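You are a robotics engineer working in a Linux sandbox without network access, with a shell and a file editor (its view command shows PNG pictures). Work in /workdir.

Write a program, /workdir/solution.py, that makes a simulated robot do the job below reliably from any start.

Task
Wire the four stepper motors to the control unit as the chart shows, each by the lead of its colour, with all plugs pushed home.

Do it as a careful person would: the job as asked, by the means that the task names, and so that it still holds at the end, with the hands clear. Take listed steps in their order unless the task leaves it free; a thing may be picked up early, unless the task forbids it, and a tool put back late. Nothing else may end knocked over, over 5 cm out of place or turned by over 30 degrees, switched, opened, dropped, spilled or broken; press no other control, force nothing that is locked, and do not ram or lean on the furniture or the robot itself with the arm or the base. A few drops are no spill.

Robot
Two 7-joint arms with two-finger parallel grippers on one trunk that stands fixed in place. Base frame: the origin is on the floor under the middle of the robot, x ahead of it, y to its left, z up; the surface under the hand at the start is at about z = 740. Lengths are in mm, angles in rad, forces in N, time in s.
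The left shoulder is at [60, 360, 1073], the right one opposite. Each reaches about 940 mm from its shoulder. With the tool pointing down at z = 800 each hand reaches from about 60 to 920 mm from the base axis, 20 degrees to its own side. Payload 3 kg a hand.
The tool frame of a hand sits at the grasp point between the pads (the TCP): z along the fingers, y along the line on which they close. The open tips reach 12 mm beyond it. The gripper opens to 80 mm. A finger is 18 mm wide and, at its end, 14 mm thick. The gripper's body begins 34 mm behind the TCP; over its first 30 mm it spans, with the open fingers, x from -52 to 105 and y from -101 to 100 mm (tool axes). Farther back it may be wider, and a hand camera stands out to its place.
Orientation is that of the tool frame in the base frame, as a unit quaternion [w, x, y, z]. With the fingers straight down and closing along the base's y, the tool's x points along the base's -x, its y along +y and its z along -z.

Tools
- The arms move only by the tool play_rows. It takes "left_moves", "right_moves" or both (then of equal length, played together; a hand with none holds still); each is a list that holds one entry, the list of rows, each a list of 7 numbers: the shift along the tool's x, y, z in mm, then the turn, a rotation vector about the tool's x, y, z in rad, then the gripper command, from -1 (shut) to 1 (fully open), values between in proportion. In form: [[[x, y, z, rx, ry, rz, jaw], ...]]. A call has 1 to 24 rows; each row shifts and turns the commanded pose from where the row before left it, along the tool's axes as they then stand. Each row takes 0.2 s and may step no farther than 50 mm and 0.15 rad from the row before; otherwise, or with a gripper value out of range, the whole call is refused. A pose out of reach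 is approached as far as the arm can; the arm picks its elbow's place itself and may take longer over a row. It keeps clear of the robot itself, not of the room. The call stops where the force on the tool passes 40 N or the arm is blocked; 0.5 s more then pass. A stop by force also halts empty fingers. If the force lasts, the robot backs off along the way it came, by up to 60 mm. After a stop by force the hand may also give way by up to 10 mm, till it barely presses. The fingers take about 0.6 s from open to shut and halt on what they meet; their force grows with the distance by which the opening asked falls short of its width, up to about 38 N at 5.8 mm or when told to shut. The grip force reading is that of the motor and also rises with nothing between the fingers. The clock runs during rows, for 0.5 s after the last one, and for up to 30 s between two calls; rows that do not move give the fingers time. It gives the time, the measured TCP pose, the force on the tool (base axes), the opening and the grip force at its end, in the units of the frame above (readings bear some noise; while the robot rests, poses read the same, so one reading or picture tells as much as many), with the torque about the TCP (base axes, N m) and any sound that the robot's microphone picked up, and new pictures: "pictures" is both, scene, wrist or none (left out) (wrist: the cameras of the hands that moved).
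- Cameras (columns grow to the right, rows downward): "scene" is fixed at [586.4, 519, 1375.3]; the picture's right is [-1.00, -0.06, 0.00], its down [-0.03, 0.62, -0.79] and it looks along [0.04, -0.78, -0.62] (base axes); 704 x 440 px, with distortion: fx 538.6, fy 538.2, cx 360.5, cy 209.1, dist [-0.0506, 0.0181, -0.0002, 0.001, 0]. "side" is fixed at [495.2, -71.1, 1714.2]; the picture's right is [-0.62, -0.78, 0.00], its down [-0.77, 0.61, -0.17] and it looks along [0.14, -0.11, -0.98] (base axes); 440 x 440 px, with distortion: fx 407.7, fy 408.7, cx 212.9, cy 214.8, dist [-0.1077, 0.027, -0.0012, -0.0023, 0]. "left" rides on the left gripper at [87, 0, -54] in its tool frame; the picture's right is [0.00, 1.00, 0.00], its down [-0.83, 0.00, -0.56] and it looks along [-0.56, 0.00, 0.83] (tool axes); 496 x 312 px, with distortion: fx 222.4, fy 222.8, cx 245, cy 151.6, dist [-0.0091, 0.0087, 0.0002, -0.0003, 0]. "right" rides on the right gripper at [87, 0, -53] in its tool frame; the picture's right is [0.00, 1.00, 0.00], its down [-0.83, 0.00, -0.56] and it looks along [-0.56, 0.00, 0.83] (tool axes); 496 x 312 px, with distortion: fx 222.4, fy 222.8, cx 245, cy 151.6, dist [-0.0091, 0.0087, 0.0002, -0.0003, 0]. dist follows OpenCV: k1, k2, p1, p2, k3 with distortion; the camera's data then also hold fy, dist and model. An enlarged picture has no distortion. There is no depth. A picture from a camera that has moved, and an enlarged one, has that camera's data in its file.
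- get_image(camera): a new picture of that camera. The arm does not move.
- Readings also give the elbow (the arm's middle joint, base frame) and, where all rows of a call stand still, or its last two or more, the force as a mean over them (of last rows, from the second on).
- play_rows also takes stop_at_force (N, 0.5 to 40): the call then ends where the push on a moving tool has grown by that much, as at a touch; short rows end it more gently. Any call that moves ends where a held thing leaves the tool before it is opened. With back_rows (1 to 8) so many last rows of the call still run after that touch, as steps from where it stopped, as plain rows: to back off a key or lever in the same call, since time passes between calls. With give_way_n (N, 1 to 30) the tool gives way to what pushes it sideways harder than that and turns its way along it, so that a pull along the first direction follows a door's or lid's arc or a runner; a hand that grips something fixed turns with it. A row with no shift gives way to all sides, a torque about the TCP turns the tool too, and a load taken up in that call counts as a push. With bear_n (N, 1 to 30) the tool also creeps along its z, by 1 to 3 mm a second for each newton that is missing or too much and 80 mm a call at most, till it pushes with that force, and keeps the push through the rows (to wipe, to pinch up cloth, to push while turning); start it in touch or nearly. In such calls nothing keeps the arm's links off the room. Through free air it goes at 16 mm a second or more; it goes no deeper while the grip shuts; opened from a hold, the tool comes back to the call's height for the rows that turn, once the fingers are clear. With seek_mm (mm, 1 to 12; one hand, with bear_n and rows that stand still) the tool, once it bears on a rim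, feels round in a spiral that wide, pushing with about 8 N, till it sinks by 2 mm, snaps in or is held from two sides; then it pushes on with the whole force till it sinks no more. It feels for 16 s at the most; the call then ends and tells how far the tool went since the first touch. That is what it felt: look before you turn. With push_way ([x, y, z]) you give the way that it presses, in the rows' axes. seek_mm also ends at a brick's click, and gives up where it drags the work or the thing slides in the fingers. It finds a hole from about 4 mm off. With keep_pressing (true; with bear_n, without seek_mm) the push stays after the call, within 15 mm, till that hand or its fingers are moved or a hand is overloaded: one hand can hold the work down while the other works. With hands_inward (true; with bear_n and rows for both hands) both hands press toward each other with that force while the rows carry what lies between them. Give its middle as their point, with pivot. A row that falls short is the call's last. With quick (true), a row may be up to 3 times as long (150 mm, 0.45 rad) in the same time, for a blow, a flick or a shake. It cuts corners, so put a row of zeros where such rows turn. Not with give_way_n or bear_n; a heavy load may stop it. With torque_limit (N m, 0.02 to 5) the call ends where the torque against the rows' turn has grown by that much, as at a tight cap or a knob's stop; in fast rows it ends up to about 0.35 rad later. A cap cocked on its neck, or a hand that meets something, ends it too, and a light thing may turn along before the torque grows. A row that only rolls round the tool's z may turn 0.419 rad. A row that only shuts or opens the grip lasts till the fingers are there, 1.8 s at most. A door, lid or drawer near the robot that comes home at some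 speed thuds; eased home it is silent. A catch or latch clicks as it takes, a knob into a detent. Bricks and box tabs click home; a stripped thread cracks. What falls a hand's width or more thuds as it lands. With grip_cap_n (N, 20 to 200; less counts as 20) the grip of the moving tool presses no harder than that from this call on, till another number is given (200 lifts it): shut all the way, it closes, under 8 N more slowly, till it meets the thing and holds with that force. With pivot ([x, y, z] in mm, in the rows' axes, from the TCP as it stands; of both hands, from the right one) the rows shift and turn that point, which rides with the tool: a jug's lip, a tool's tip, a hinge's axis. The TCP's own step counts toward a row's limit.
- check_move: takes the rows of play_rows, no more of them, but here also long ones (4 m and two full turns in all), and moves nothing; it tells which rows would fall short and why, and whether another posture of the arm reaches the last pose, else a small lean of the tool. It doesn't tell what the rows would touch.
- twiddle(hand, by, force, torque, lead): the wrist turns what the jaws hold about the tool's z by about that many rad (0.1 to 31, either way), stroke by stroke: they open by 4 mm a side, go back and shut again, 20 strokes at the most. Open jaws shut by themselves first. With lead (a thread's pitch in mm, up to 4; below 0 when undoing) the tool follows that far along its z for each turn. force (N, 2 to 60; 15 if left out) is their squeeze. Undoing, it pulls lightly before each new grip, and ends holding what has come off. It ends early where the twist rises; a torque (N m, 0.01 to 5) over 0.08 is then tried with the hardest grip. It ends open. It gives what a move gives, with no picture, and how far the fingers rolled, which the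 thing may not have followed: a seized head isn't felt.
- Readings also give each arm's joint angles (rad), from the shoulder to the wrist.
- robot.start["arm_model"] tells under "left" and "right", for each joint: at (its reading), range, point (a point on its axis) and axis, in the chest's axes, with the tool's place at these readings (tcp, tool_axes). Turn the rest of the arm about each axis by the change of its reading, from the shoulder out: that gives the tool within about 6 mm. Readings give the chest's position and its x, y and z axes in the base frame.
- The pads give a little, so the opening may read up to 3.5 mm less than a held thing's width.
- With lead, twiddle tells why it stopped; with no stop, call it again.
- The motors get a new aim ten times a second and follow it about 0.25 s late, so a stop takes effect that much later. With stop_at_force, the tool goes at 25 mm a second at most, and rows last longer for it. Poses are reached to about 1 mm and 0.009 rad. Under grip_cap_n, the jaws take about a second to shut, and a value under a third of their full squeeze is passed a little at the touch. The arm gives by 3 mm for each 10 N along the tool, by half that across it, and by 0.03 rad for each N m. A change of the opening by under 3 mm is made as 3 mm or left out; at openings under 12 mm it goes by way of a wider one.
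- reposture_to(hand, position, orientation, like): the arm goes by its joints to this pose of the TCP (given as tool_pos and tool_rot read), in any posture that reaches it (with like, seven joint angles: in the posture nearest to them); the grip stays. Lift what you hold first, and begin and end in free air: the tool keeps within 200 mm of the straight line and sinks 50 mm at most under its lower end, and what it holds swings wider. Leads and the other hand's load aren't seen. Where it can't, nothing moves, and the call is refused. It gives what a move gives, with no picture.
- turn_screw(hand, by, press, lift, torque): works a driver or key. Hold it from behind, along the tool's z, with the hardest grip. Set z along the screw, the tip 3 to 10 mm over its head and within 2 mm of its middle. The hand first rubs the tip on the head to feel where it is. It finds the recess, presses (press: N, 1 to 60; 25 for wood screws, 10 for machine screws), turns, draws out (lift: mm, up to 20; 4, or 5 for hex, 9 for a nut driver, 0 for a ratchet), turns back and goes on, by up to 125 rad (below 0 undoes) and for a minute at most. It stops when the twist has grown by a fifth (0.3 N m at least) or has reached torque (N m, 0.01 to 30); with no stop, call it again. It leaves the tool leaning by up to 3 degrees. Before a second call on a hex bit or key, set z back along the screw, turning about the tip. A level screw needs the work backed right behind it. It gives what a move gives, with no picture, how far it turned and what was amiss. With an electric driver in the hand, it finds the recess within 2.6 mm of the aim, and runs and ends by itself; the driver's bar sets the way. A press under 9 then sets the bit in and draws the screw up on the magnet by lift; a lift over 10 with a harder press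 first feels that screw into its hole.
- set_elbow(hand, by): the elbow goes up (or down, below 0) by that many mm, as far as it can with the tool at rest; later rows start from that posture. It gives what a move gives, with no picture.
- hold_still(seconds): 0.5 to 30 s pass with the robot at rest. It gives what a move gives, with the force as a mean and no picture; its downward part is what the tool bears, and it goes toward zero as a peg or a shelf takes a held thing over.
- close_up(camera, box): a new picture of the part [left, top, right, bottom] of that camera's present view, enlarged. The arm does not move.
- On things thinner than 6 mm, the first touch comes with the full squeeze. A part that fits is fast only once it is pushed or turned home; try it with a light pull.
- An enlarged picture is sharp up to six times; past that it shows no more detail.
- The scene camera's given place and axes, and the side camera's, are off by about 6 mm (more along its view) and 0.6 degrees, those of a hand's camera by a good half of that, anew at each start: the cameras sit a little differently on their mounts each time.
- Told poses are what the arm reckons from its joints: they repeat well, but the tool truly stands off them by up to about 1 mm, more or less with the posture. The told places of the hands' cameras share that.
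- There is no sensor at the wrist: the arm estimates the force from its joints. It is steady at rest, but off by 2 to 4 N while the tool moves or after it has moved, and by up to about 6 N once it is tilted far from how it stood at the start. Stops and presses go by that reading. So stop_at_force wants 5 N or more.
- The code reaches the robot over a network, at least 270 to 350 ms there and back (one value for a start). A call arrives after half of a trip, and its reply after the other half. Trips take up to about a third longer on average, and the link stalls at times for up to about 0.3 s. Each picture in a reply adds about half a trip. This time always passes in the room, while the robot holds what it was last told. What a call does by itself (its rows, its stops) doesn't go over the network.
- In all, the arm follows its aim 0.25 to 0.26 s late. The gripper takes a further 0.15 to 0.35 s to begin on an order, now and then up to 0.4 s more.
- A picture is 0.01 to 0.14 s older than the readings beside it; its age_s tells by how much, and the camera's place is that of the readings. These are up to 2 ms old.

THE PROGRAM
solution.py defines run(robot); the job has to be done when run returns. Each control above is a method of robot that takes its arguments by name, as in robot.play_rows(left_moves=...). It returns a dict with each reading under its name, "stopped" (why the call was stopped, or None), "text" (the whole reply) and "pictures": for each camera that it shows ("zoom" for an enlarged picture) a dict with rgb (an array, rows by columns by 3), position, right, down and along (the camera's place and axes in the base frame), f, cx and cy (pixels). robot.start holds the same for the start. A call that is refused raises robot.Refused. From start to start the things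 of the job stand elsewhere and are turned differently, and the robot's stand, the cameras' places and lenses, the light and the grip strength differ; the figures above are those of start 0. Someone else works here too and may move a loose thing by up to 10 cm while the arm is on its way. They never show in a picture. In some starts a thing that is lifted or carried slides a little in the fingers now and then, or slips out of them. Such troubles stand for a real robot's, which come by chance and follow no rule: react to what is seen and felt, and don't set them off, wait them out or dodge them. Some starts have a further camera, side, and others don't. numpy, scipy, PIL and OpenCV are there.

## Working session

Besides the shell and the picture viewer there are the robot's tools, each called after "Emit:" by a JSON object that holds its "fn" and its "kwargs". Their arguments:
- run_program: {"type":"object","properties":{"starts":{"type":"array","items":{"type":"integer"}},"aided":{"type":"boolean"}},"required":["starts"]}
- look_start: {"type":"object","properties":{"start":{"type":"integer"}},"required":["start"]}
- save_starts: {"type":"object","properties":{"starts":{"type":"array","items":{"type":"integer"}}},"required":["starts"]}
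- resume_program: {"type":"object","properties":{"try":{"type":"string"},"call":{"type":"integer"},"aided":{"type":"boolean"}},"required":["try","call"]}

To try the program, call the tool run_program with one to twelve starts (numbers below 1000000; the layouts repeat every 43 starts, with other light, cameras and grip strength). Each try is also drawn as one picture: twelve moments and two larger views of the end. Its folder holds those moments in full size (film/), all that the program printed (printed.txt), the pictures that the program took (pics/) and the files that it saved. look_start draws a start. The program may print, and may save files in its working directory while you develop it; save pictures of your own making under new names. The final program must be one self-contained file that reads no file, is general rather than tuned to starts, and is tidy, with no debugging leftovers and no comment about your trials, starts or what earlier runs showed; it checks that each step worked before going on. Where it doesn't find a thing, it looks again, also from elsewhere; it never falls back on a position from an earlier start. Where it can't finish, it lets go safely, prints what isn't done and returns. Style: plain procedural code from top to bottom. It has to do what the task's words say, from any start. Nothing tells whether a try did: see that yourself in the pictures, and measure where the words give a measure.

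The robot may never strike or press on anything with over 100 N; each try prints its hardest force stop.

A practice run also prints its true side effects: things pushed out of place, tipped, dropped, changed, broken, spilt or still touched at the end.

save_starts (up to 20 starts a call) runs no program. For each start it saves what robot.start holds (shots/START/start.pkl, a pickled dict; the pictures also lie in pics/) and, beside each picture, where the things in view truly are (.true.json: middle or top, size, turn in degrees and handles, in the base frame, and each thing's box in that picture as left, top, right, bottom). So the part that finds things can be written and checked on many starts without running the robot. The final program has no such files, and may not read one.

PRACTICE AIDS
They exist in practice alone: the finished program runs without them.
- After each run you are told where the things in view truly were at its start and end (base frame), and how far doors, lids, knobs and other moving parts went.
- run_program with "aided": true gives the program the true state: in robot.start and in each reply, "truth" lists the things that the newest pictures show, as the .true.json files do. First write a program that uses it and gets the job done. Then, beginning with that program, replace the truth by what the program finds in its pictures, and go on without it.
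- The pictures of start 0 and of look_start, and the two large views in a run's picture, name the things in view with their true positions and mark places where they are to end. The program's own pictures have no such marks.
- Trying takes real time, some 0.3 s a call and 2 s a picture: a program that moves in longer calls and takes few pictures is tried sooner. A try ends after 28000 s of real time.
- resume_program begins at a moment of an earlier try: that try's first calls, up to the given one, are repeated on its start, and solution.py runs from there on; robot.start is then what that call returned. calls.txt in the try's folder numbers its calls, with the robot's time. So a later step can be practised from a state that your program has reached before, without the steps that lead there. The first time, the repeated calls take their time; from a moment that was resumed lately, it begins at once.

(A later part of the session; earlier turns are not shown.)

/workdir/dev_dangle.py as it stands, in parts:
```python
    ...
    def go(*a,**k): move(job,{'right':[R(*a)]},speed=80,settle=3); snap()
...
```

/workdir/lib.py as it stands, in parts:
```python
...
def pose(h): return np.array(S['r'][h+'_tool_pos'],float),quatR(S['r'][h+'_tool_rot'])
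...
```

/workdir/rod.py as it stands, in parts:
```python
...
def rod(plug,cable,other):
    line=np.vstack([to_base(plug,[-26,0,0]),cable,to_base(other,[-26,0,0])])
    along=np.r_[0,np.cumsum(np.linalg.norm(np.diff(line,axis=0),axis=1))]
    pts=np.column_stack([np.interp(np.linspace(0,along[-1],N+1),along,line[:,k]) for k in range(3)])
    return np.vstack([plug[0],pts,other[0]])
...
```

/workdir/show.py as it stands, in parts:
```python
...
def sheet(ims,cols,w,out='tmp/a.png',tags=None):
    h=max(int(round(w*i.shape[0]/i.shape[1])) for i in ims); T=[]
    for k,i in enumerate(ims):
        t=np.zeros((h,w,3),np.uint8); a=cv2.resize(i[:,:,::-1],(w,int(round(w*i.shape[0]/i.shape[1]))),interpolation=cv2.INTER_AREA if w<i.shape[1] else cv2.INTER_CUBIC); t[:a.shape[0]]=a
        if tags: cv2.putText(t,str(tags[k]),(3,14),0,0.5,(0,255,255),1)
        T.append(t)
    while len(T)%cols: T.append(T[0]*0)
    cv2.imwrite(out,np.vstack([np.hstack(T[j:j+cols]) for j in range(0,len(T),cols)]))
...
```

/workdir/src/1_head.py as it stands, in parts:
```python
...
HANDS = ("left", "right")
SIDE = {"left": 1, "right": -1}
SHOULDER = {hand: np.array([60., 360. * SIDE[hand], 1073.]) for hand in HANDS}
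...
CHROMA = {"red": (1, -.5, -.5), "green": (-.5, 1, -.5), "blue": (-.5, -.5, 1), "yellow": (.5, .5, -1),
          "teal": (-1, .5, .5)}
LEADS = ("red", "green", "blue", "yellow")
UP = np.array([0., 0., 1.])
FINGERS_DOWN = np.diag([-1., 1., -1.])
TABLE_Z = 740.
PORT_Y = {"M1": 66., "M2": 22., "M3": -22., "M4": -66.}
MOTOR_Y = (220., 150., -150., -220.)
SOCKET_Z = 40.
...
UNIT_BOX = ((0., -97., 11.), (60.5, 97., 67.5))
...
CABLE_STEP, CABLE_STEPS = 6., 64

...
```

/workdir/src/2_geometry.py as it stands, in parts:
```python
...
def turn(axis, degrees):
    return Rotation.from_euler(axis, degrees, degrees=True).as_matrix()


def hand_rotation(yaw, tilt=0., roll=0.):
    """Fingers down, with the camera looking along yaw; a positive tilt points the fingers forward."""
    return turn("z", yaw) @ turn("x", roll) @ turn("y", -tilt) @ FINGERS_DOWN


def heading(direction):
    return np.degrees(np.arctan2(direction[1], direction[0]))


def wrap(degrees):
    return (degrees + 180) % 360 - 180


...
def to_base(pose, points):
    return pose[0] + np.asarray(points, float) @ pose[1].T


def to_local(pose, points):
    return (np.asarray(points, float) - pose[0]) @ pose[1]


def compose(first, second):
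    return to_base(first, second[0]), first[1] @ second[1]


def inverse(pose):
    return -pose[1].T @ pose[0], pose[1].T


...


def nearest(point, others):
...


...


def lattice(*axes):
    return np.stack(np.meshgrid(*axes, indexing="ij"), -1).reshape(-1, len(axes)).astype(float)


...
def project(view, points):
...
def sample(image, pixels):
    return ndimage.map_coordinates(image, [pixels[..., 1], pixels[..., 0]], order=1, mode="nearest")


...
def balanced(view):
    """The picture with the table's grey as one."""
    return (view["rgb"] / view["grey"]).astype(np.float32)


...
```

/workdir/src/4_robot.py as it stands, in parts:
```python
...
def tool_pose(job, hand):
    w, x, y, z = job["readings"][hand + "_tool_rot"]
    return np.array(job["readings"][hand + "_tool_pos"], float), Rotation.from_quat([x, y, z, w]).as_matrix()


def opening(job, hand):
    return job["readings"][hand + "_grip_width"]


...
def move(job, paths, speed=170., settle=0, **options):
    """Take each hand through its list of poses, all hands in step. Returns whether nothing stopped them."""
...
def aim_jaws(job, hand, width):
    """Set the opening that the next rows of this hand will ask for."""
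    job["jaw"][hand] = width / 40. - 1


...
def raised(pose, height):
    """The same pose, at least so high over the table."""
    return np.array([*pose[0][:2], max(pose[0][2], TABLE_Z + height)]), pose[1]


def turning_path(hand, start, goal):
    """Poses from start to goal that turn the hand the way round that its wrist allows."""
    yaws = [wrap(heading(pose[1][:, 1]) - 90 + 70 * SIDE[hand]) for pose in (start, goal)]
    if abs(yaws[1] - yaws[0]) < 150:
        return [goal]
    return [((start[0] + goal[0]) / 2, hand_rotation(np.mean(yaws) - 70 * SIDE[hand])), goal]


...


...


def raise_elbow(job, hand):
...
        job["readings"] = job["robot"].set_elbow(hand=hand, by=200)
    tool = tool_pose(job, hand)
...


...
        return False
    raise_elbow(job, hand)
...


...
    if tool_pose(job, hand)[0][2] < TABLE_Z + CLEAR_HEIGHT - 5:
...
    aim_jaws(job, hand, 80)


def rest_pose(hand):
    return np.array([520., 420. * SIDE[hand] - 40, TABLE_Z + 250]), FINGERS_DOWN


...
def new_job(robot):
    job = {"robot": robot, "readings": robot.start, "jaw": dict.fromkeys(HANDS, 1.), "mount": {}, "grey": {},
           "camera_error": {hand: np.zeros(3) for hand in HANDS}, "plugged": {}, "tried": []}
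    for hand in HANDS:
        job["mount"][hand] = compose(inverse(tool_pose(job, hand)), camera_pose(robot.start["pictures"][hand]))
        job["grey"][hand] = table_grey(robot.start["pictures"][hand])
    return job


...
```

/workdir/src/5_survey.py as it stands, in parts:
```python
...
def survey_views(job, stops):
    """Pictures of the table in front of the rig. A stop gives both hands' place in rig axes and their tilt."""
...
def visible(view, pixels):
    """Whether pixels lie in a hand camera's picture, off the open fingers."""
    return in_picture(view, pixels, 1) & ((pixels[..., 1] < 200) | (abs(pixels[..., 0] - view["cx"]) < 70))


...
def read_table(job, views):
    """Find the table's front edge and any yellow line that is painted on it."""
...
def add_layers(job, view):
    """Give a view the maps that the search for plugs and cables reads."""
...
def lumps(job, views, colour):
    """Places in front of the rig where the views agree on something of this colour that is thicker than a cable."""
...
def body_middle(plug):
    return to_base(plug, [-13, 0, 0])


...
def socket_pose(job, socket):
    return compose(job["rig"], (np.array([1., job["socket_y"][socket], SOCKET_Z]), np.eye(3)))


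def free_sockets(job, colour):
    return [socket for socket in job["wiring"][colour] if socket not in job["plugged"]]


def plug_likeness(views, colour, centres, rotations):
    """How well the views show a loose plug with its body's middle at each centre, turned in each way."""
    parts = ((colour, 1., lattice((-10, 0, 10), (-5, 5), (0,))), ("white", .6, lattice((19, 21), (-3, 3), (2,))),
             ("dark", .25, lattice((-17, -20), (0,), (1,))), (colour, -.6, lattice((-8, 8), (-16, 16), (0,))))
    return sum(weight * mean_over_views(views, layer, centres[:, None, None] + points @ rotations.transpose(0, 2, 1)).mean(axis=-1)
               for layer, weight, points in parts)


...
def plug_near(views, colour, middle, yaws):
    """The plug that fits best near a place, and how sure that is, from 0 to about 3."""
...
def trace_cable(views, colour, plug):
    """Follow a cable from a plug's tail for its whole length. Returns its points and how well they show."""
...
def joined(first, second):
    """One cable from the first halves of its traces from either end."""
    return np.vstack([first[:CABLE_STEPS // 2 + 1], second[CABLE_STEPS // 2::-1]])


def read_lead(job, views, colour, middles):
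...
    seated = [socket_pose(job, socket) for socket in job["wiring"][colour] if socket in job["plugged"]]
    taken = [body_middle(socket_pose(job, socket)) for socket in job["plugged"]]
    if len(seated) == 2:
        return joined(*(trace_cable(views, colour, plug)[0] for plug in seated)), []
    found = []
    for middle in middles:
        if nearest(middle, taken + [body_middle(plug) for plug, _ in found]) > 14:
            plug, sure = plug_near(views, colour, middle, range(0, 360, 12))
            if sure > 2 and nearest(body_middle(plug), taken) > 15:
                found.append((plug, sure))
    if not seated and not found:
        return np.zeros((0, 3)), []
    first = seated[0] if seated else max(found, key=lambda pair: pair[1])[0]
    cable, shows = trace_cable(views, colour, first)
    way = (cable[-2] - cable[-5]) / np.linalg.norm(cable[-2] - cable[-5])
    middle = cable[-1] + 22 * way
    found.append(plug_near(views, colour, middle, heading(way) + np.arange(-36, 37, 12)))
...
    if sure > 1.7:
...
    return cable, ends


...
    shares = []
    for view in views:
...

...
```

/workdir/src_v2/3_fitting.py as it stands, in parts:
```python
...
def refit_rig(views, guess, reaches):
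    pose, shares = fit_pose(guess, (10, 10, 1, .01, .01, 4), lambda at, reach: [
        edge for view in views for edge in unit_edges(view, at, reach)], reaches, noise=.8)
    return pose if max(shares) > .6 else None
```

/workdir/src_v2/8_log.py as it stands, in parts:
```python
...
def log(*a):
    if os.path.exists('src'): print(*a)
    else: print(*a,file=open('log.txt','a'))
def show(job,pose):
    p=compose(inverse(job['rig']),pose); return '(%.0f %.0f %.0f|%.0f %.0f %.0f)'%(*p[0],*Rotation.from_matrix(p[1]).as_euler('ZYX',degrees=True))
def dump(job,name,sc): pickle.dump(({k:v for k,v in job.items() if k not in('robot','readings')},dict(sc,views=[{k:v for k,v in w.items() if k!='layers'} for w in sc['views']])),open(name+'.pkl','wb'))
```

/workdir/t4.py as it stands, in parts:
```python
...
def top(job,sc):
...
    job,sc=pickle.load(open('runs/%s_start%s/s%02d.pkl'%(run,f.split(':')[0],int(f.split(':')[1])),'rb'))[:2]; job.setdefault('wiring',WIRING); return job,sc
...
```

```bash
cd /workdir
git mv 2>/dev/null; mv src/6_grasp.py tmp/6_grasp_old.py
python3 - <<'E'
import re
p='src/2_geometry.py'; s=open(p).read()
s=s.replace('''def nearest(point, others):
    return np.linalg.norm(np.reshape(others, (-1, 3)) - point, axis=1).min(initial=np.inf)
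''','''def distances(points, others):
    """For each point, how far the nearest of the others is."""
    return np.linalg.norm(np.reshape(points, (-1, 1, 3)) - np.reshape(others, (-1, 3)), axis=2).min(axis=1, initial=np.inf)


def nearest(point, others):
    return distances(point, others)[0]


def resampled(line, count):
    """So many points, evenly spaced along a line of points."""
    along = np.r_[0, np.cumsum(np.linalg.norm(np.diff(line, axis=0), axis=1))]
    return np.column_stack([np.interp(np.linspace(0, along[-1], count), along, column) for column in line.T])
''')
open(p,'w').write(s)
p='src/5_survey.py'; s=open(p).read()
a=s.index('def read_lead'); 
s=s[:a]+'''def read_lead(job, views, colour, middles):
    """A lead's cable and its loose ends, each with its plug's pose, the cable from there on, and the other plug."""
    seated = [socket_pose(job, socket) for socket in job["wiring"][colour] if socket in job["plugged"]]
    taken = [body_middle(socket_pose(job, socket)) for socket in job["plugged"]]
    if len(seated) == 2:
        return joined(*(trace_cable(views, colour, plug)[0] for plug in seated)), []
    found = []
    for middle in middles:
        if nearest(middle, taken + [body_middle(plug) for plug, _ in found]) > 14:
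            plug, sure = plug_near(views, colour, middle, range(0, 360, 12))
            if sure > 2 and nearest(body_middle(plug), taken) > 15:
                found.append((plug, sure))
    if not seated and not found:
        return np.zeros((0, 3)), []
    first = seated[0] if seated else max(found, key=lambda pair: pair[1])[0]
    cable, shows = trace_cable(views, colour, first)
    way = (cable[-2] - cable[-5]) / np.linalg.norm(cable[-2] - cable[-5])
    middle = cable[-1] + 22 * way
    found.append(plug_near(views, colour, middle, heading(way) + np.arange(-36, 37, 12)))
    second, sure = max((pair for pair in found if nearest(body_middle(pair[0]), body_middle(first)) > 12),
                       key=lambda pair: pair[1] + (nearest(body_middle(pair[0]), middle) < 25), default=(found[-1][0], 0))
    if sure > 1.7:
        cable = joined(cable, trace_cable(views, colour, second)[0])
    ends = [] if seated else [{"colour": colour, "plug": first, "other": second, "cable": cable, "seen": True}]
    if sure > 1.7 or shows > .45:
        ends.append({"colour": colour, "plug": second, "other": first, "cable": cable[::-1], "seen": sure > 1.7})
    return cable, ends


def unbroken(views, colour, piece):
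    """How well a cable's colour shows along a short piece at its worst: little where another cable lies on it."""
    shares = []
    for view in views:
        pixels = project(view, piece)
        if visible(view, pixels).all():
            normal = (pixels[-1] - pixels[0]) @ [[0, 1], [-1, 0]]
            band = pixels + np.linspace(-2.5, 2.5, 11)[:, None, None] * normal / np.linalg.norm(normal)
            profile = sample(balanced(view) @ CHROMA[colour], band).max(axis=0)
            shares.append(profile.min() / max(np.median(profile), .05))
    return np.mean(shares) if shares else 1.


def covered_leads(views, cables):
    """Of these cables by colour, the ones that another of them lies on."""
    covered = set()
    for pair in itertools.combinations(cables, 2):
        lines = [resampled(cables[colour], 4 * CABLE_STEPS) for colour in pair]
        gaps = np.linalg.norm(lines[0][:, None, :2] - lines[1][:, :2], axis=2)
        crossings, count = ndimage.label(gaps < 2.5, np.ones((3, 3)))
        for indices in ndimage.minimum_position(gaps, crossings, range(1, count + 1)):
            share, colour = min((unbroken(views, colour, line[max(index - 10, 0):index + 11]), colour)
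                                for colour, line, index in zip(pair, lines, indices))
            if share < .6:
                covered.add(colour)
    return covered


def read_scene(job, views):
    """The leads' cables by colour, their loose ends, the leads that lie under others, and other things about."""
    if "paint" not in job:
        job["rig"] = refit_rig(views, job["rig"], (4, 3, 2)) or job["rig"]
        read_table(job, views)
    for view in views:
        add_layers(job, view)
    scene = {"views": views, "cables": {}, "ends": [], "things": []}
    for colour in LEADS:
        middles = lumps(job, views, colour)
        cable, ends = read_lead(job, views, colour, middles)
        scene["ends"] += ends
        if len(cable):
            scene["cables"][colour] = cable
            scene["things"] += [middle for middle in middles if middle[2] < TABLE_Z + 20
                                and nearest(middle, cable) > 14 and nearest(middle, cable[[0, -1]]) > 50]
    scene["covered"] = covered_leads(views, {colour: cable for colour, cable in scene["cables"].items()
                                             if len(free_sockets(job, colour)) == 2})
    return scene


def survey(job):
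    """Find the leads. While a loose plug is missing, look again from other places."""
    scenes = []
    for stops in SURVEY_STOPS:
        scenes.append(read_scene(job, survey_views(job, stops)))
        if plugs_seen(scenes[-1]) + len(job["plugged"]) == 2 * len(LEADS):
            break
    return max(scenes, key=plugs_seen)


def plugs_seen(scene):
    return sum(end["seen"] for end in scene["ends"])
'''
s=s.replace('''def plug_likeness(''','''def free_sockets(job, colour):
    return [socket for socket in job["wiring"][colour] if socket not in job["plugged"]]


def plug_likeness(''')
s=s.replace('''    for hand in HANDS:
        aim_jaws(job, hand, 80)
        if tool_pose(job, hand)[0][2] < TABLE_Z + CLEAR_HEIGHT - 5:
            move(job, {hand: [raised(tool_pose(job, hand), CLEAR_HEIGHT)]})
''','''    for hand in HANDS:
        withdraw(job, hand)
''')
open(p,'w').write(s)
p='src/1_head.py'; s=open(p).read()
s=s.replace('''CLEAR_HEIGHT = 80.
SURVEY_STOPS = ((-170, 90, 200, -6), (-170, -90, 200, -6), (-75, 0, 175, -18))
''','''CLOSE_HEIGHT, CLEAR_HEIGHT = 80., 130.
SURVEY_STOPS = (((-170, 90, 200, -6), (-170, -90, 200, -6), (-75, 0, 175, -18)),
                ((-230, -130, 150, 10), (-230, 0, 150, 10), (-230, 130, 150, 10)))
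''')
open(p,'w').write(s)
E
cat > src/6a_grasp.py <<'E'
# ---------------------------------------------------------------- choosing a grasp

HAND_BODY = np.vstack([lattice((-19, 0, 19), np.linspace(-97, 97, 21), (-35,)), lattice((-21, 21), (-101, 101), (-44,)),
                       lattice((-30, 30), np.linspace(-95, 95, 11), (-90,)),
                       lattice((-52, -40, -29), (-17, 0, 17), (-46,)),
                       lattice((96,), (-13, 13), (-50,)), lattice((77, 109), (-13, 13), (-64,))])
PLUG_POINTS = np.vstack([lattice(np.linspace(-26, 0, 5), (-8, 0, 8), (6.5,)), lattice((9,), (-5, 5), (4,)), [[-33, 0, 3]]])
FINGER_POINTS = np.vstack([lattice((-8.5, 8.5), (0, 14), (12,)), lattice((-9.5, 9.5), (0, 14.5), (10, -6)),
                           lattice((-10.5, 10.5), (26,), (-25,))])


def finger_points(width):
    half = FINGER_POINTS + [0, width / 2, 0]
    return np.vstack([half, half * [1, -1, 1]])


def rig_boxes(job):
    """What the hand must stay clear of, as the lower and upper corners of boxes in rig axes."""
    boxes = [((-1, -250, -50), (70, 250, 11)), ((0, -97, -50), UNIT_BOX[1])]
    for y in MOTOR_Y:
        boxes += [((0, y - 13, -50), (16, y + 13, 53)), ((14, y - 22, -50), (58, y + 22, 68)),
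                  ((26, y - 9, -50), (46, y + 9, 96))]
    for socket in job["plugged"]:
        boxes.append(((-34, job["socket_y"][socket] - 8, -50), (0, job["socket_y"][socket] + 8, SOCKET_Z + 6.5)))
    return np.array(boxes, float)


def rig_clearance(job, tool, width):
    points = to_local(job["rig"], to_base(tool, np.vstack([HAND_BODY, finger_points(width)])))[:, None]
    boxes = rig_boxes(job)
    return np.maximum(boxes[:, 0] - points, points - boxes[:, 1]).max(axis=2).min()


def reach_margin(hand, tool):
    """How far the arm is from being stretched out, in mm; below zero also where the wrist can't turn so far."""
    offset = wrist_offset(hand, tool)
    along = offset @ tool[1][:, 2]
    twist = wrap(SIDE[hand] * (heading(tool[1][:, 1]) - 90 - heading(offset)) + 45)
    return min(719 - np.hypot(np.sqrt(offset @ offset - along ** 2) - 88, along), 2 * (140 - abs(twist)))


def obstacles(scene, end, own):
    """Points along the cables, but for those near the given piece of this end's own, and points on solid things."""
    cables = [np.zeros((0, 3))]
    for colour, cable in scene["cables"].items():
        points = resampled(cable, 2 * CABLE_STEPS)
        cables.append(points[(distances(points, cable) < 10) & ((distances(points, own) > 7) | (colour != end["colour"]))])
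    solids = [to_base(other["plug"], PLUG_POINTS) for other in scene["ends"] if other is not end]
    solids += [thing + lattice((-7, 7), (-7, 7), (0,)) for thing in scene["things"]]
    return np.vstack(cables), np.vstack([np.zeros((0, 3)), *solids])


def finger_room(points, tool, width):
    """How far points lie outside of the space that the open fingers sweep, or enclose, on their way down."""
    across = tool[1][:, 1] * [1, 1, 0] / np.linalg.norm(tool[1][:2, 1])
    ahead = np.array([across[1], -across[0], 0])
    x, y, z = ((points - to_base(tool, [0, 0, 12])) @ np.column_stack([ahead, across, UP])).T
    lean = np.maximum(z, 0) * np.tan(np.arcsin(ahead @ tool[1][:, 2]))
    outside = [abs(x + lean / 2) - 9.5 - abs(lean) / 2, abs(y) - width / 2 - 14.5 - np.clip(.6 * (z - 18), 0, 12), -z]
    return np.max(outside, axis=0).min(initial=50.)


def crowding(job, cables, solids, tool, width):
    """The cost of what lies in the way of a grasp, and of having tried it before."""
    clearance = rig_clearance(job, tool, width)
    if clearance < 2:
        return np.inf
    return (max(0., 5 - clearance) / 2 + 1.2 * max(0., 5 - finger_room(cables, tool, width))
            + 4 * max(0., 2 - finger_room(solids, tool, width)) + 8 * np.sum(distances(job["tried"], tool[0]) < 8))


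def above_table(tool, width, gap):
    """The tool drawn back along its fingers till they are a gap over the table, and by how much it rose."""
    rise = max(0., TABLE_Z + gap - to_base(tool, finger_points(width))[:, 2].min())
    return (tool[0] + rise * tool[1][:, 2] / tool[1][2, 2], tool[1]), rise


def held_pose(tool, plug):
    """Where a plug will be, in tool axes, once the pads have shut on it."""
    return to_local(tool, plug[0]) * [1, 0, 1], FINGERS_DOWN @ turn("y", np.degrees(np.arcsin(plug[1][:, 0] @ tool[1][:, 2])))


def tool_for(target, held, offset):
    """The tool's pose that puts the held plug at an offset from a target pose."""
    return compose((to_base(target, offset), target[1]), inverse(held))


def best_grip(job, scene, end, plug, socket, hands):
    """The cheapest grip on a plug's body, nose away from the camera, by a hand that reaches the socket with it."""
    cables, solids = obstacles(scene, end, end["cable"][:6])
    yaw, pitch, lean = Rotation.from_matrix(plug[1]).as_euler("ZYX", degrees=True)
    best = {"cost": np.inf}
    for tilt, roll, skew in itertools.product((11, 5, 0, 17, 24), (0, -4, 4, -8, 8, -12, 12), (0, -12, 12, -22, 22)):
        cost = abs(tilt - 11) / 6 + abs(roll) / 6 + abs(skew) / 8 + abs(lean - roll) / 8
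        if abs(lean - roll) > 24 or cost > best["cost"]:
            continue
        width = 22 + .42 * abs(skew) + .15 * abs(lean - roll)
        rotation = hand_rotation(yaw + skew, tilt + np.clip(-pitch, -20, 6), roll)
        tool, rise = above_table((to_base(plug, [-13.8, 0, 0]) - 7.5 * rotation[:, 2], rotation), width, .6)
        if rise + abs(roll) / 7 > 7.3:
            continue
        cost += rise / 2 + crowding(job, cables, solids, tool, width)
        seated = tool_for(socket_pose(job, socket), held_pose(tool, plug), [0, 0, 0])
        if cost >= best["cost"] or rig_clearance(job, seated, 26) < 1.5:
            continue
        for hand in hands:
            margin = min(reach_margin(hand, tool), reach_margin(hand, seated))
            total = cost + max(0., 40 - margin) / 15
            if margin > 4 and total < best["cost"]:
                best = {"cost": total, "hand": hand, "tool": tool, "width": width}
    return best


E
cat > src/6b_drag.py <<'E'
# ---------------------------------------------------------------- foreseeing how a lead moves

LINKS = 27
PLUG_FRICTION, CABLE_FRICTION = 1.1e-3, 8e-5
MOMENTS = np.linspace(0, 1, 11)[1:]
DRAG_LIFT = 10.


def flat(job, points):
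    """Points seen from above, as complex numbers in rig axes."""
    return to_local(job["rig"], points) @ [1, 1j, 0]


def lifted(job, places, heights):
    return to_base(job["rig"], np.stack(np.broadcast_arrays(places.real, places.imag, heights), -1))


def lying_plug(job, front, back):
    """The pose of a plug that lies on the table with the two ends of its body at these places."""
    return lifted(job, front, 6.5), job["rig"][1] @ turn("z", np.angle(front - back, deg=True))


def chain_of(end):
    """The joints of a chain that stands for a lead, from this end on. Its first and last link are the plugs."""
    line = np.vstack([to_base(end["plug"], [-26, 0, 0]), end["cable"], to_base(end["other"], [-26, 0, 0])])
    return np.vstack([end["plug"][0], resampled(line, LINKS - 1), end["other"][0]])


def slide(job, end, link, middles, directions):
    """How a lead slides over the table while one link is led along several tracks, and after it is let go.

    The chain is springy, rests in the shape of a U, rubs on the table and stops at the rig. The link's
    middles and directions come by moment and track; the joints are returned by moment and track as well.
    """
    chain = chain_of(end)
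    joints = np.tile(flat(job, chain), (middles.shape[1], 1))
    lengths, angles = abs(np.diff(joints[0])), np.unwrap(np.angle(np.diff(joints[0])))
    state = np.tile(np.r_[joints[0, 0].real, joints[0, 0].imag, angles], (len(joints), 1))
    bending = np.column_stack([np.zeros((LINKS - 1, 2)), np.diff(np.eye(LINKS), axis=0)])
    rest = np.exp(-((np.arange(LINKS - 1) - (LINKS - 2) / 2) / 2.9) ** 4)
    rest *= np.pi / rest.sum() * np.sign(angles[LINKS // 2 + 3] - angles[LINKS // 2 - 3])
    stiffness = bending.T @ bending + np.diag([0, 0] + [.05] * LINKS)
    low, behind = chain[:, 2] < TABLE_Z + 12, np.tri(LINKS + 1, LINKS, -1)
    friction = CABLE_FRICTION * low
    friction[[0, 1, -2, -1]] = PLUG_FRICTION
    if len(free_sockets(job, end["colour"])) == 1:
        friction[-2:] = 1.
    course, moved = [joints], .3
    for moment in range(len(middles) + 4):
        led = (abs(np.arange(LINKS + 1) - link - .5) < 1) & (moment < len(middles))
        rubbing = friction * ((abs(np.arange(LINKS + 1) - link - .5) > 5) | ~led.any()) + 1e-7
        goals = joints.copy()
        if led.any():
            goals[:, led] = middles[moment, :, None] + np.outer(directions[moment], [-.5, .5]) * lengths[link]
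        for _ in range(6):
            weights = np.where(led, .05, rubbing / (moved + .01)) * np.ones(joints.shape)
            wall = .01 * ((joints.real > -2) & (abs(joints.imag) < 250) & low)
            pull = weights * (goals - joints) - wall * (joints.real + 2)
            turning = behind * (1j * lengths * np.exp(1j * state[:, 2:]))[:, None]
            motion = np.concatenate([np.broadcast_to([1, 1j], (*joints.shape, 2)), turning], axis=2)
            motion = np.concatenate([motion.real, motion.imag], axis=1)
            forces = np.hstack([pull.real, pull.imag])[:, None] @ motion - ((state @ bending.T - rest) @ bending)[:, None]
            resistance = (motion.transpose(0, 2, 1) * np.hstack([weights + wall, weights])[:, None]) @ motion
            state = state + np.linalg.solve(resistance + stiffness, forces.transpose(0, 2, 1))[..., 0]
            joints = state[:, :2] @ [[1], [1j]] + (lengths * np.exp(1j * state[:, 2:])) @ behind.T
            moved = abs(joints - course[-1])
        course.append(joints)
    return np.array(course)


def cable_pinches(job, scene, end):
    """Ways to pinch a lead's cable, the cheapest first, each with its cost, link, hand, tool pose and opening."""
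    chain, pinches = chain_of(end), []
    for link in range(2, LINKS - 7):
        place, way = (chain[link] + chain[link + 1]) / 2, chain[link + 1] - chain[link]
        if to_local(job["rig"], place)[0] < job["table_edge"] + 5 or nearest(place, end["cable"]) > 5:
            continue
        cables, solids = obstacles(scene, end, resampled(chain[link - 1:link + 3], 9)[1:-1])
        solids = np.vstack([solids, to_base(end["plug"], PLUG_POINTS[:-1])])
        for about in (0, 180):
            best = {"cost": 22.}
            for tilt, skew in itertools.product((0, 11), (0, -15, 15, -30, 30, -45, 45)):
                rotation, width = hand_rotation(heading(way) + about + skew, tilt), 16 + (skew / 12) ** 2
                tool, _ = above_table((place - 6 * rotation[:, 2], rotation), width, 0.)
                hand = max(HANDS, key=lambda hand: reach_margin(hand, tool))
                cost = (tilt / 11 + abs(skew) / 10 + max(0., 60 - reach_margin(hand, tool)) / 10 + link / 5
                        + max(0., place[2] - TABLE_Z - 12) / 5 + crowding(job, cables, solids, tool, width))
                if cost < best["cost"] and reach_margin(hand, tool) > 10:
                    best = {"cost": cost, "link": link, "hand": hand, "tool": tool, "width": width,
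                            "direction": np.radians(heading(way) + skew - heading(job["rig"][1][:, 0]))}
            pinches += [best] if "tool" in best else []
    return sorted(pinches, key=lambda pinch: pinch["cost"])


def lying_cost(job, others, plug, socket):
    """How awkward a plug would be to take to its socket from this pose, with a margin for a poor forecast."""
    x, y, _ = to_local(job["rig"], body_middle(plug))
    yaw = heading(plug[1][:, 0])
    tool = np.append(body_middle(plug)[:2], TABLE_Z + 13), hand_rotation(yaw, 11)
    seated = tool_for(socket_pose(job, socket), (np.array([-14., 0., 12.]), FINGERS_DOWN @ turn("y", 24)), [0, 0, 0])
    margin = max(min(reach_margin(hand, tool), reach_margin(hand, seated) + 20) for hand in HANDS)
    return (max(0., x + 55 + min(60., abs(yaw - heading(job["rig"][1][:, 0])))) / 3
            + max(0., job["table_edge"] + 50 - x) + max(0., abs(y) - 250) + max(0., 25 - margin)
            + max(0., 14 - finger_room(others, tool, 22)) / 1.5 + abs(y - job["socket_y"][socket]) / 60)


def brushing(course, places, reach):
    """For each track, how much closer than a reach, and than before, the lead comes to these places."""
    gaps = np.minimum(abs(course[..., None] - places).min(axis=2), reach)
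    return (gaps[0] - gaps.min(axis=0)).max(axis=1, initial=0.)


def side_effects(job, scene, end, course):
    """For each track, the cost of what the lead sweeps along, and of how far it gets over the table's edge."""
    plugs = [body_middle(other["plug"]) for other in scene["ends"] if other["colour"] != end["colour"]]
    overhang = np.maximum(job["table_edge"] + np.r_[40, 40, np.full(LINKS - 3, 8), 40, 40] - course.real, 0).max(axis=2)
    return (2.5 * brushing(course, flat(job, np.reshape(scene["things"], (-1, 3))), 22)
            + .4 * brushing(course, flat(job, np.reshape(plugs, (-1, 3))), 16) + .8 * (overhang.max(axis=0) - overhang[0]))


def best_drag(job, scene, end, socket, limit):
    """The cheapest way, under a limit, to draw a plug by its cable to where it is easy to grip."""
    joints = flat(job, chain_of(end))
    anchored = len(free_sockets(job, end["colour"])) == 1
    others = np.vstack(obstacles(dict(scene, ends=[other for other in scene["ends"] if other["colour"] != end["colour"]]),
                                 end, end["cable"]))
    ways, lengths, swings = lattice(np.radians(np.arange(0, 360, 30)), (25, 50, 85, 130), np.radians([-35, 0, 35])).T
    best, links = {"cost": limit}, []
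    for pinch in cable_pinches(job, scene, end):
        link, hand, tool = pinch["link"], pinch["hand"], pinch["tool"]
        if pinch["cost"] > best["cost"] or len(links) == 8 or link in links:
            continue
        links.append(link)
        shifts, start = lengths * np.exp(1j * ways), joints[link:link + 2].mean()
        slack = max(.8 * abs(np.diff(joints[link:-1])).sum(), abs(start - joints[-2])) if anchored else np.inf
        possible = np.flatnonzero((abs(start + shifts - joints[-2]) < slack) & ((start + shifts).real < -20))
        course = slide(job, end, link, start + np.outer(MOMENTS, shifts[possible]),
                       np.exp(1j * (pinch["direction"] + np.outer(MOMENTS, swings[possible]))))
        costs = pinch["cost"] + lengths[possible] / 25 + 2 * abs(swings[possible]) + side_effects(job, scene, end, course)
        for cost, shape, k in zip(costs, course[-1], possible):
            if cost < best["cost"]:
                own = np.vstack([lifted(job, shape[5:], 10.), lifted(job, (shape[5:] + shape[4:-1]) / 2, 10.)])
                cost += lying_cost(job, np.vstack([others, own]), lying_plug(job, *shape[:2]), socket)
            if cost < best["cost"]:
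                path = [(tool[0] + share * (lifted(job, shifts[k], 0.) - job["rig"][0]) + DRAG_LIFT * UP,
                         turn("z", share * np.degrees(swings[k])) @ tool[1]) for share in np.linspace(0, 1, 6)]
                cost += sum(max(0., 2 - finger_room(others, pose, 4)) / 4 for pose in path[1:])
                if cost < best["cost"] and all(reach_margin(hand, pose) > 10 and rig_clearance(job, pose, 4) > 2 for pose in path):
                    best = dict(pinch, cost=cost, path=path, log=(link, int(np.degrees(ways[k])), int(lengths[k]), int(np.degrees(swings[k])), show(job, lying_plug(job, *shape[:2]))), shape=shape)
    return best


E
cat > src/6c_plan.py <<'E'
# ---------------------------------------------------------------- choosing the next step

def in_mouth(job, plug, socket):
    return np.all(abs(to_local(socket_pose(job, socket), plug[0]) + [5, 0, 0]) < [9, 7, 11])


def is_long(job, colour):
    return np.ptp([job["socket_y"][socket] for socket in job["wiring"][colour]]) > 160


def socket_for(job, end):
    """The socket that a loose end belongs in: the one that it sticks in, or else the one that leaves no loop."""
    sockets = sorted(free_sockets(job, end["colour"]), key=job["socket_y"].get)
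    for socket in sockets:
        if in_mouth(job, end["plug"], socket):
            return socket
    left = (end["plug"][0] - end["other"][0]) @ np.cross(UP, end["plug"][1][:, 0] + end["other"][1][:, 0]) > 0
    return sockets[-1] if left else sockets[0]


def delay_for(job, scene, end, socket):
    """How much sooner other steps should come.

    A long lead spans the table once it is in, and a short one roofs over what lies between its sockets. So
    the short leads go into their motors first, then the long leads are wired, and then the short ones. A
    lead that lies under another one waits for that.
    """
    colour = end["colour"]
    if in_mouth(job, end["plug"], socket):
        return -20.
    if len(free_sockets(job, colour)) == 1:
        return 0. if is_long(job, colour) else 50.
    if is_long(job, colour):
        return (16. if socket in PORT_Y else 12.) + 18 * (colour in scene["covered"])
    return (35. if socket in PORT_Y else 10.) + 18 * (colour in scene["covered"])


def awkwardness(job, scene, ends):
    return sum(min(best_grip(job, scene, end, end["plug"], socket_for(job, end), HANDS)["cost"], 30.) for end in ends)


def hindrance(job, scene, end, socket):
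    """How much harder the other leads will be to take up once this end is in its socket."""
    colour, (front, back) = end["colour"], flat(job, chain_of(end)[:2])
    seat = flat(job, body_middle(socket_pose(job, socket)))
    shares = np.r_[MOMENTS, 1, 1, 1, 1][:, None]
    middles = (front + back) / 2 * (1 - shares) + seat * shares
    shape = slide(job, end, 0, middles, -np.exp(1j * np.angle(front - back) * (1 - shares)))[len(shares), 0]
    from_seat = np.arange(LINKS + 1) if len(free_sockets(job, colour)) == 2 else LINKS / 2 - abs(np.arange(LINKS + 1) - LINKS / 2)
    cable = resampled(lifted(job, shape, np.interp(from_seat, (3, 11), (SOCKET_Z, 2))), CABLE_STEPS)
    others = [other for other in scene["ends"] if other["colour"] != colour]
    waiting = [other for other in others if other["seen"]
               and (is_long(job, other["colour"]) or len(free_sockets(job, other["colour"])) == 2)]
    after = awkwardness(dict(job, plugged=[*job["plugged"], socket]),
                        dict(scene, ends=others, cables=dict(scene["cables"], **{colour: cable})), waiting)
    return max(0., after - awkwardness(job, scene, waiting))


def choose_step(job, scene):
    """The best next step: to plug an end in, or to drag one clear first. None if there is no way on."""
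    best = {"cost": 200.}
    steps = sorted(((delay_for(job, scene, end, socket_for(job, end)), end, socket_for(job, end)) for end in scene["ends"]),
                   key=lambda step: step[0])
    for delay, end, socket in steps:
        if end["seen"] and delay < best["cost"]:
            grip = best_grip(job, scene, end, end["plug"], socket, HANDS)
            cost = delay + grip["cost"] + max(0., grip["cost"] - 12)
            if cost < best["cost"]:
                cost += hindrance(job, scene, end, socket)
            log('   grip',end['colour'],socket,show(job,end['plug']),delay,round(grip['cost'],1),round(cost,1))
            if cost < best["cost"]:
                best = dict(grip, cost=cost, end=end, socket=socket)
    for delay, end, socket in steps:
        delay += 5 + 8 * (len(free_sockets(job, end["colour"])) == 2)
        if delay < best["cost"] and not in_mouth(job, end["plug"], socket):
            drag = best_drag(job, scene, end, socket, best["cost"] - delay)
            log('   drag',end['colour'],socket,show(job,end['plug']),delay,round(drag['cost'],1),drag.get('log'))
            if "path" in drag:
                best = dict(drag, cost=drag["cost"] + delay, end=end, socket=socket)
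    return best if "end" in best else None


E
python3 - <<'E'
p='/workdir/src/4_robot.py'; s=open(p).read()
a=s.index('def raise_elbow'); b=s.index('def rest_pose')
s=s[:a]+'''def wrist_offset(hand, tool):
    return to_base(tool, [0, 0, -207]) - SHOULDER[hand]


def elbow_swing(job, hand):
    """How far the elbow is out of the upright plane through shoulder and wrist."""
    across = np.cross(UP, wrist_offset(hand, tool_pose(job, hand)))
    return abs(across @ (job["readings"][hand + "_elbow"] - SHOULDER[hand])) / np.linalg.norm(across)


def raise_elbow(job, hand):
    """Bring back an elbow that has swung aside; high over the table, if need be, by a new posture of the arm."""
    if elbow_swing(job, hand) > 40:
        job["readings"] = job["robot"].set_elbow(hand=hand, by=200)
    tool = tool_pose(job, hand)
    if elbow_swing(job, hand) > 70 and tool[0][2] > TABLE_Z + 160:
        log('  REPOSTURE',hand,round(elbow_swing(job, hand)),job['readings'][hand+'_joint angles'])
        bearing, yaw = np.radians([heading(wrist_offset(hand, tool)), heading(tool[1][:, 1]) - 90])
        like = [-SIDE[hand] * bearing, .3, 0., 2., 0., .9, SIDE[hand] * (yaw - bearing)]
        job["readings"] = job["robot"].reposture_to(hand=hand, position=tool[0].tolist(), like=like,
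                                                    orientation=list(job["readings"][hand + "_tool_rot"]))
        log('  ->',round(elbow_swing(job, hand)),job['readings'][hand+'_joint angles'])


def travel(job, hand, goal, height, speed=170., settle=0):
    """Go up to a height, across, and down to the goal. Returns whether nothing stopped the hand."""
    start = raised(tool_pose(job, hand), height)
    if not move(job, {hand: [start, *turning_path(hand, start, raised(goal, height))]}, speed):
        return False
    raise_elbow(job, hand)
    return move(job, {hand: [goal]}, speed / 2, settle)


def withdraw(job, hand):
    """Take a hand straight up out of the cables' reach; its next rows open it wide."""
    if tool_pose(job, hand)[0][2] < TABLE_Z + CLEAR_HEIGHT - 5:
        move(job, {hand: [raised(tool_pose(job, hand), CLEAR_HEIGHT)]}, speed=100.)
    aim_jaws(job, hand, 80)


'''+s[b:]
open(p,'w').write(s)
E
sed -i 's/^def load(run,f):/def load(run,f,redo=False):/' t4.py
cat > t5.py <<'E'
# t5.py RUN start:step... : replan offline with the present code (rereads the scene), draws the plan
from t4 import *
import os,dev
V='-v' in sys.argv
if not V: dev.log=lambda *a:None
ims=[];tags=[]
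for f in [a for a in sys.argv[1:] if a[0]!='-']:
    if '/' not in f: run=f; continue
    run,f=f.split('/'); cache='tmp/c_%s_%s.pkl'%(run,f)
    if os.path.exists(cache) and '-r' not in sys.argv: job,sc,im=pickle.load(open(cache,'rb'))
    else:
        job,sc=load(run,f); job.setdefault('tried',[]); sc=read_scene(job,sc['views']); im=top(job,sc); del sc['views']; pickle.dump((job,sc,im),open(cache,'wb'))
    t=time.time(); st=choose_step(job,sc); d=st and '%s %s %s %.0f'%('drag' if 'path' in st else 'plug',st['socket'],st['hand'][0],st['cost'])
    print(run,f,'%.0fs'%(time.time()-t),d,st and st.get('log',''),sc['covered'] or '')
    px=lambda z:np.int32(np.stack([380-z.imag,20-z.real],-1))
    if st and 'path' in st:
        cv2.polylines(im,[px(st['shape'])],False,(255,255,255),1); cv2.polylines(im,[px(st['shape'][:2])],False,(255,255,255),5)
        cv2.polylines(im,[px(flat(job,np.array([p[0] for p in st['path']])))],False,(255,0,255),2)
    if st: cv2.polylines(im,[px(flat(job,to_base(st['tool'],[[0,-22,0],[0,22,0]])))],False,(0,255,255),2)
    ims.append(im); tags.append('%s %s'%(f,d))
sheet(ims,2 if len(ims)<5 else 3,780 if len(ims)<5 else 540,tags=tags)
E
export OMP_NUM_THREADS=1; time python3 t5.py 012/4:3 012/6:6 013/18:0 013/18:4 013/18:7 013/26:0 013/26:1 012/9:0 012/14:0 012/14:1 013/27:6 013/28:7 012/3:6 013/21:5 012/0:0 013/24:9 013/19:7 013/22:7
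```

```text
012 4:3 1s plug M3 l 27  
012 6:6 3s drag E r 28 (5, 90, 25, 0, '(-169 -61 6|139 0 0)') 
013 18:0 1s plug X l 11  {'yellow'}
013 18:4 2s drag Y r 10 (4, 210, 50, -35, '(-121 -163 6|-60 0 0)') 
013 18:7 2s drag E r 51 (19, 239, 130, -35, '(-75 -120 6|63 0 0)') 
013 26:0 0s plug X l 10  
013 26:1 1s plug E r 10  
012 9:0 0s plug X l 10  
012 14:0 0s plug E r 10  {'red'}
012 14:1 1s plug M3 l 20  {'red'}
013 27:6 1s drag Z l 33 (11, 239, 130, 35, '(-25 80 6|14 0 0)') 
013 28:7 1s drag Y r 39 (12, 119, 25, 0, '(-2 -9 6|21 0 0)') 
012 3:6 2s drag Z l 24 (8, 210, 50, 35, '(-80 196 6|52 0 0)') 
013 21:5 2s drag Z r 15 (5, 150, 85, 35, '(-71 107 6|34 0 0)') 
012 0:0 0s plug X l 10  
013 24:9 2s drag M1 l 59 (8, 270, 50, 0, '(-165 0 6|-83 0 0)') 
013 19:7 0s plug M4 r 54  
013 22:7 3s drag E r 36 (15, 300, 50, 0, '(-139 -84 6|103 0 0)') 
real	2m56.591s
user	2m48.117s
sys	0m1.402s
```

View /workdir/tmp/a.png

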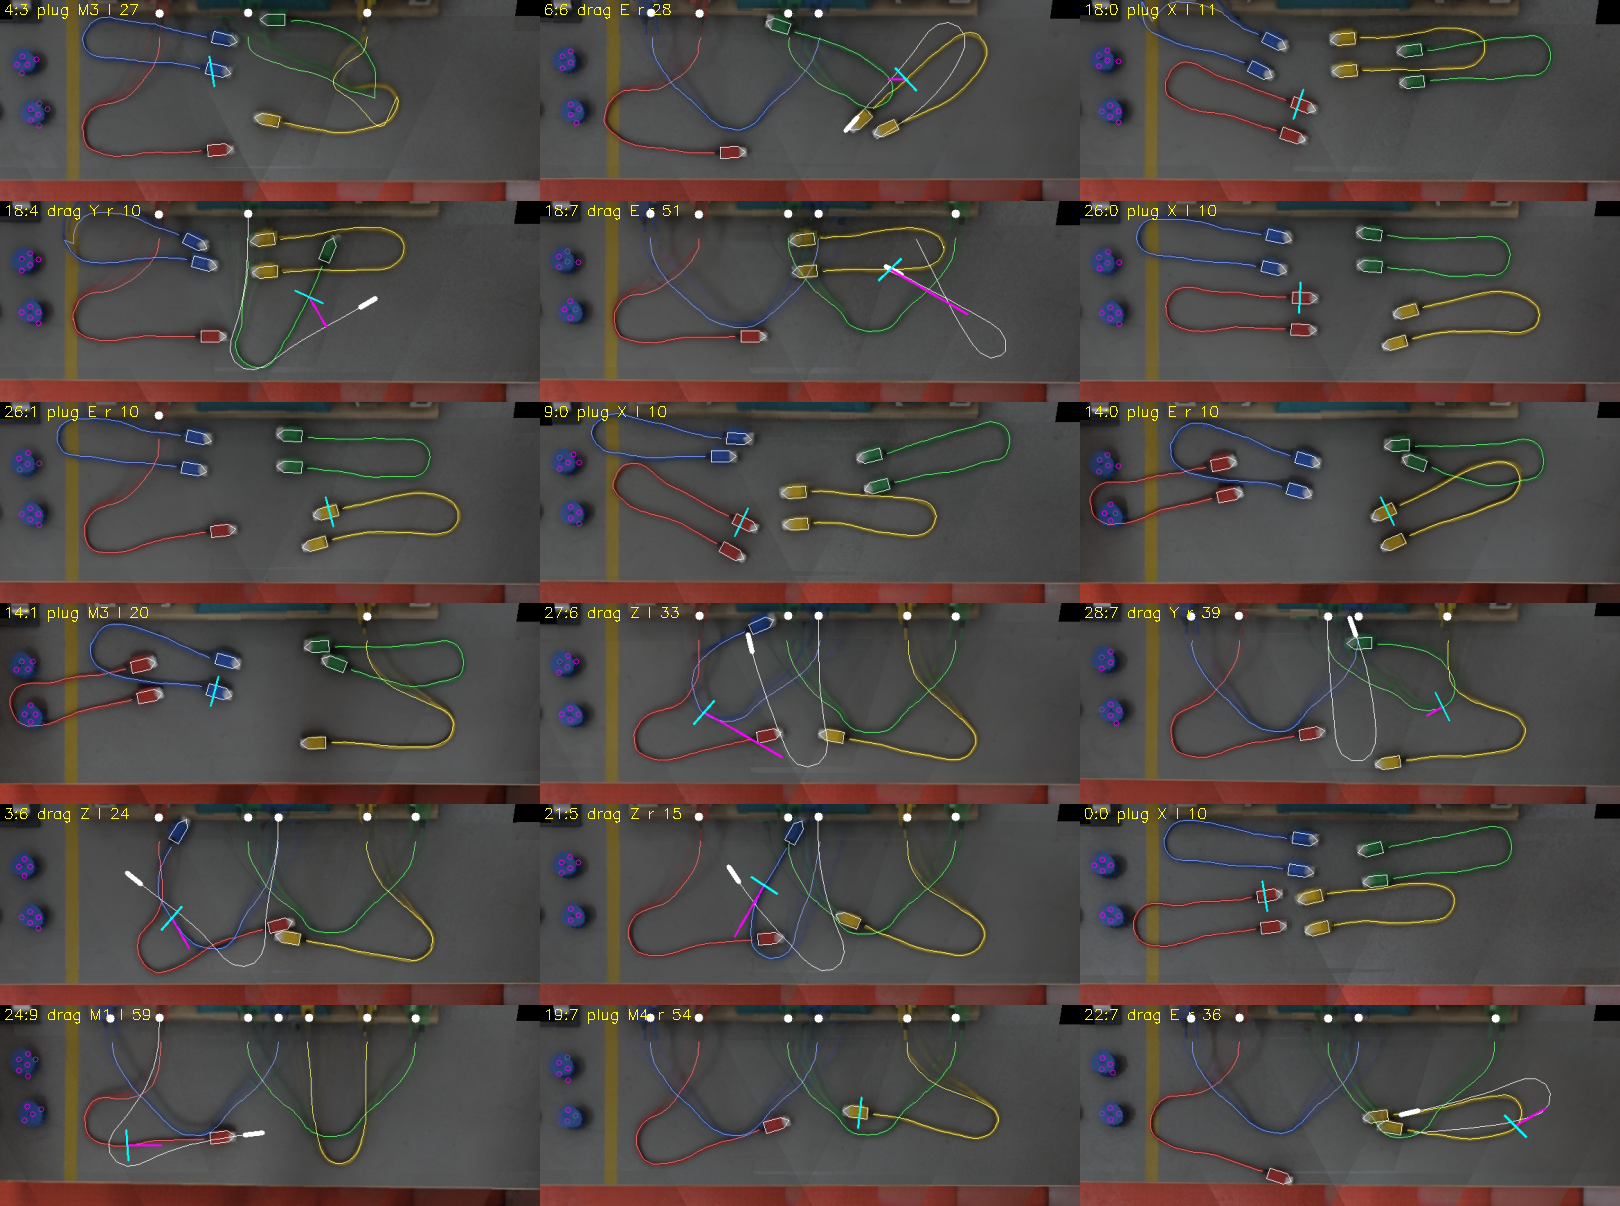

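```bash
cd /workdir; export OMP_NUM_THREADS=1; time python3 t5.py -v 012/4:3 012/6:6 013/26:0 013/26:4 012/9:0 012/9:2 012/9:6 013/18:3 013/18:4 | cut -c1-150
```

```text
   grip green Y (-9 -6 6|91 -6 -3) 0.0 inf inf
   grip blue Z (-39 47 7|-102 -2 -1) 12.0 inf inf
   grip blue M3 (-84 56 9|-102 -7 0) 16.0 10.6 26.6
   drag green Y (-9 -6 6|91 -6 -3) 5.0 21.6 None
   drag blue Z (-39 47 7|-102 -2 -1) 25.0 1.6 None
012 4:3 1s plug M3 l 27  
   grip green Y (-14 44 5|72 -0 2) 0.0 inf inf
   grip yellow E (-161 -76 5|134 0 -3) 10.0 24.1 46.3
   grip yellow M4 (-170 -111 5|114 -1 -1) 35.0 0.2 35.2
   drag green Y (-14 44 5|72 -0 2) 5.0 25.4 (8, 180, 130, -35, '(-39 -87 7|-16 0 0)')
   drag yellow E (-161 -76 5|134 0 -3) 23.0 4.9 (5, 90, 25, 0, '(-169 -61 6|139 0 0)')
012 6:6 2s drag E r 28 (5, 90, 25, 0, '(-169 -61 6|139 0 0)') 
   grip red X (-120 47 7|-93 -2 1) 10.0 0.1 10.1
   grip yellow E (-142 -82 6|105 2 -3) 10.0 0.4 10.4
013 26:0 0s plug X l 10  
   grip blue Z (-34 85 8|-102 -8 0) 12.0 inf inf
   grip blue M3 (-79 92 8|-102 -7 1) 16.0 inf inf
   grip red M1 (-164 49 6|-84 0 -2) 50.0 0.9 50.9
   grip yellow M4 (-147 -59 5|68 2 -2) 50.0 13.7 65.5
   drag blue Z (-34 85 8|-102 -8 0) 25.0 25.9 None
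   drag blue M3 (-79 92 8|-102 -7 1) 29.0 12.1 (10, 180, 130, -35, '(-111 100 6|-59 0 0)')
013 26:4 2s drag M3 l 41 (10, 180, 130, -35, '(-111 100 6|-59 0 0)') 
   grip red X (-159 75 5|-115 1 -0) 10.0 0.0 10.0
   grip yellow E (-111 22 6|93 3 -3) 10.0 0.3 10.3
012 9:0 0s plug X l 10  
   grip green Y (-61 -87 6|103 2 0) 12.0 9.3 21.3
   grip blue Z (-34 84 10|-93 10 1) 12.0 inf inf
   grip green M2 (-105 -98 6|105 -1 -3) 16.0 0.4 16.4
   grip blue M3 (-59 106 5|-91 -2 -0) 16.0 53.8 111.6
012 9:2 0s plug M2 r 16  
   grip blue Z (-33 83 6|-96 3 -0) 12.0 inf inf
   grip blue M3 (-59 107 6|-91 -3 -1) 16.0 54.6 113.1
   drag blue Z (-33 83 6|-96 3 -0) 25.0 36.4 (15, 180, 130, -35, '(-54 91 6|-73 0 0)')
   drag blue M3 (-59 107 6|-91 -3 -1) 29.0 27.7 (6, 210, 130, 35, '(-62 114 6|-17 0 0)')
012 9:6 2s drag M3 l 57 (6, 210, 130, 35, '(-62 114 6|-17 0 0)') 
   grip green Y (-54 -87 7|96 1 0) 12.0 20.5 40.9
   grip blue Z (-44 90 7|-114 -3 -0) 12.0 inf inf
   grip green M2 (-100 -91 6|93 6 -2) 16.0 8.0 24.0
   grip blue M3 (-73 76 6|-102 -1 -3) 16.0 34.6 73.3
013 18:3 1s plug M2 r 24  {'yellow'}
   grip green Y (-42 -98 8|-22 1 -1) 0.0 0.2 17.5
   grip yellow E (-38 9 6|97 1 1) 10.0 inf inf
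   grip blue Z (-45 90 8|-116 -8 -1) 12.0 inf inf
   grip blue M3 (-73 77 8|-104 -3 1) 16.0 44.5 92.9
   drag green Y (-42 -98 8|-22 1 -1) 5.0 5.2 (4, 210, 50, -35, '(-121 -163 6|-60 0 0)')
013 18:4 2s drag Y r 10 (4, 210, 50, -35, '(-121 -163 6|-60 0 0)') 
real	0m37.466s
user	0m37.040s
sys	0m0.360s
```

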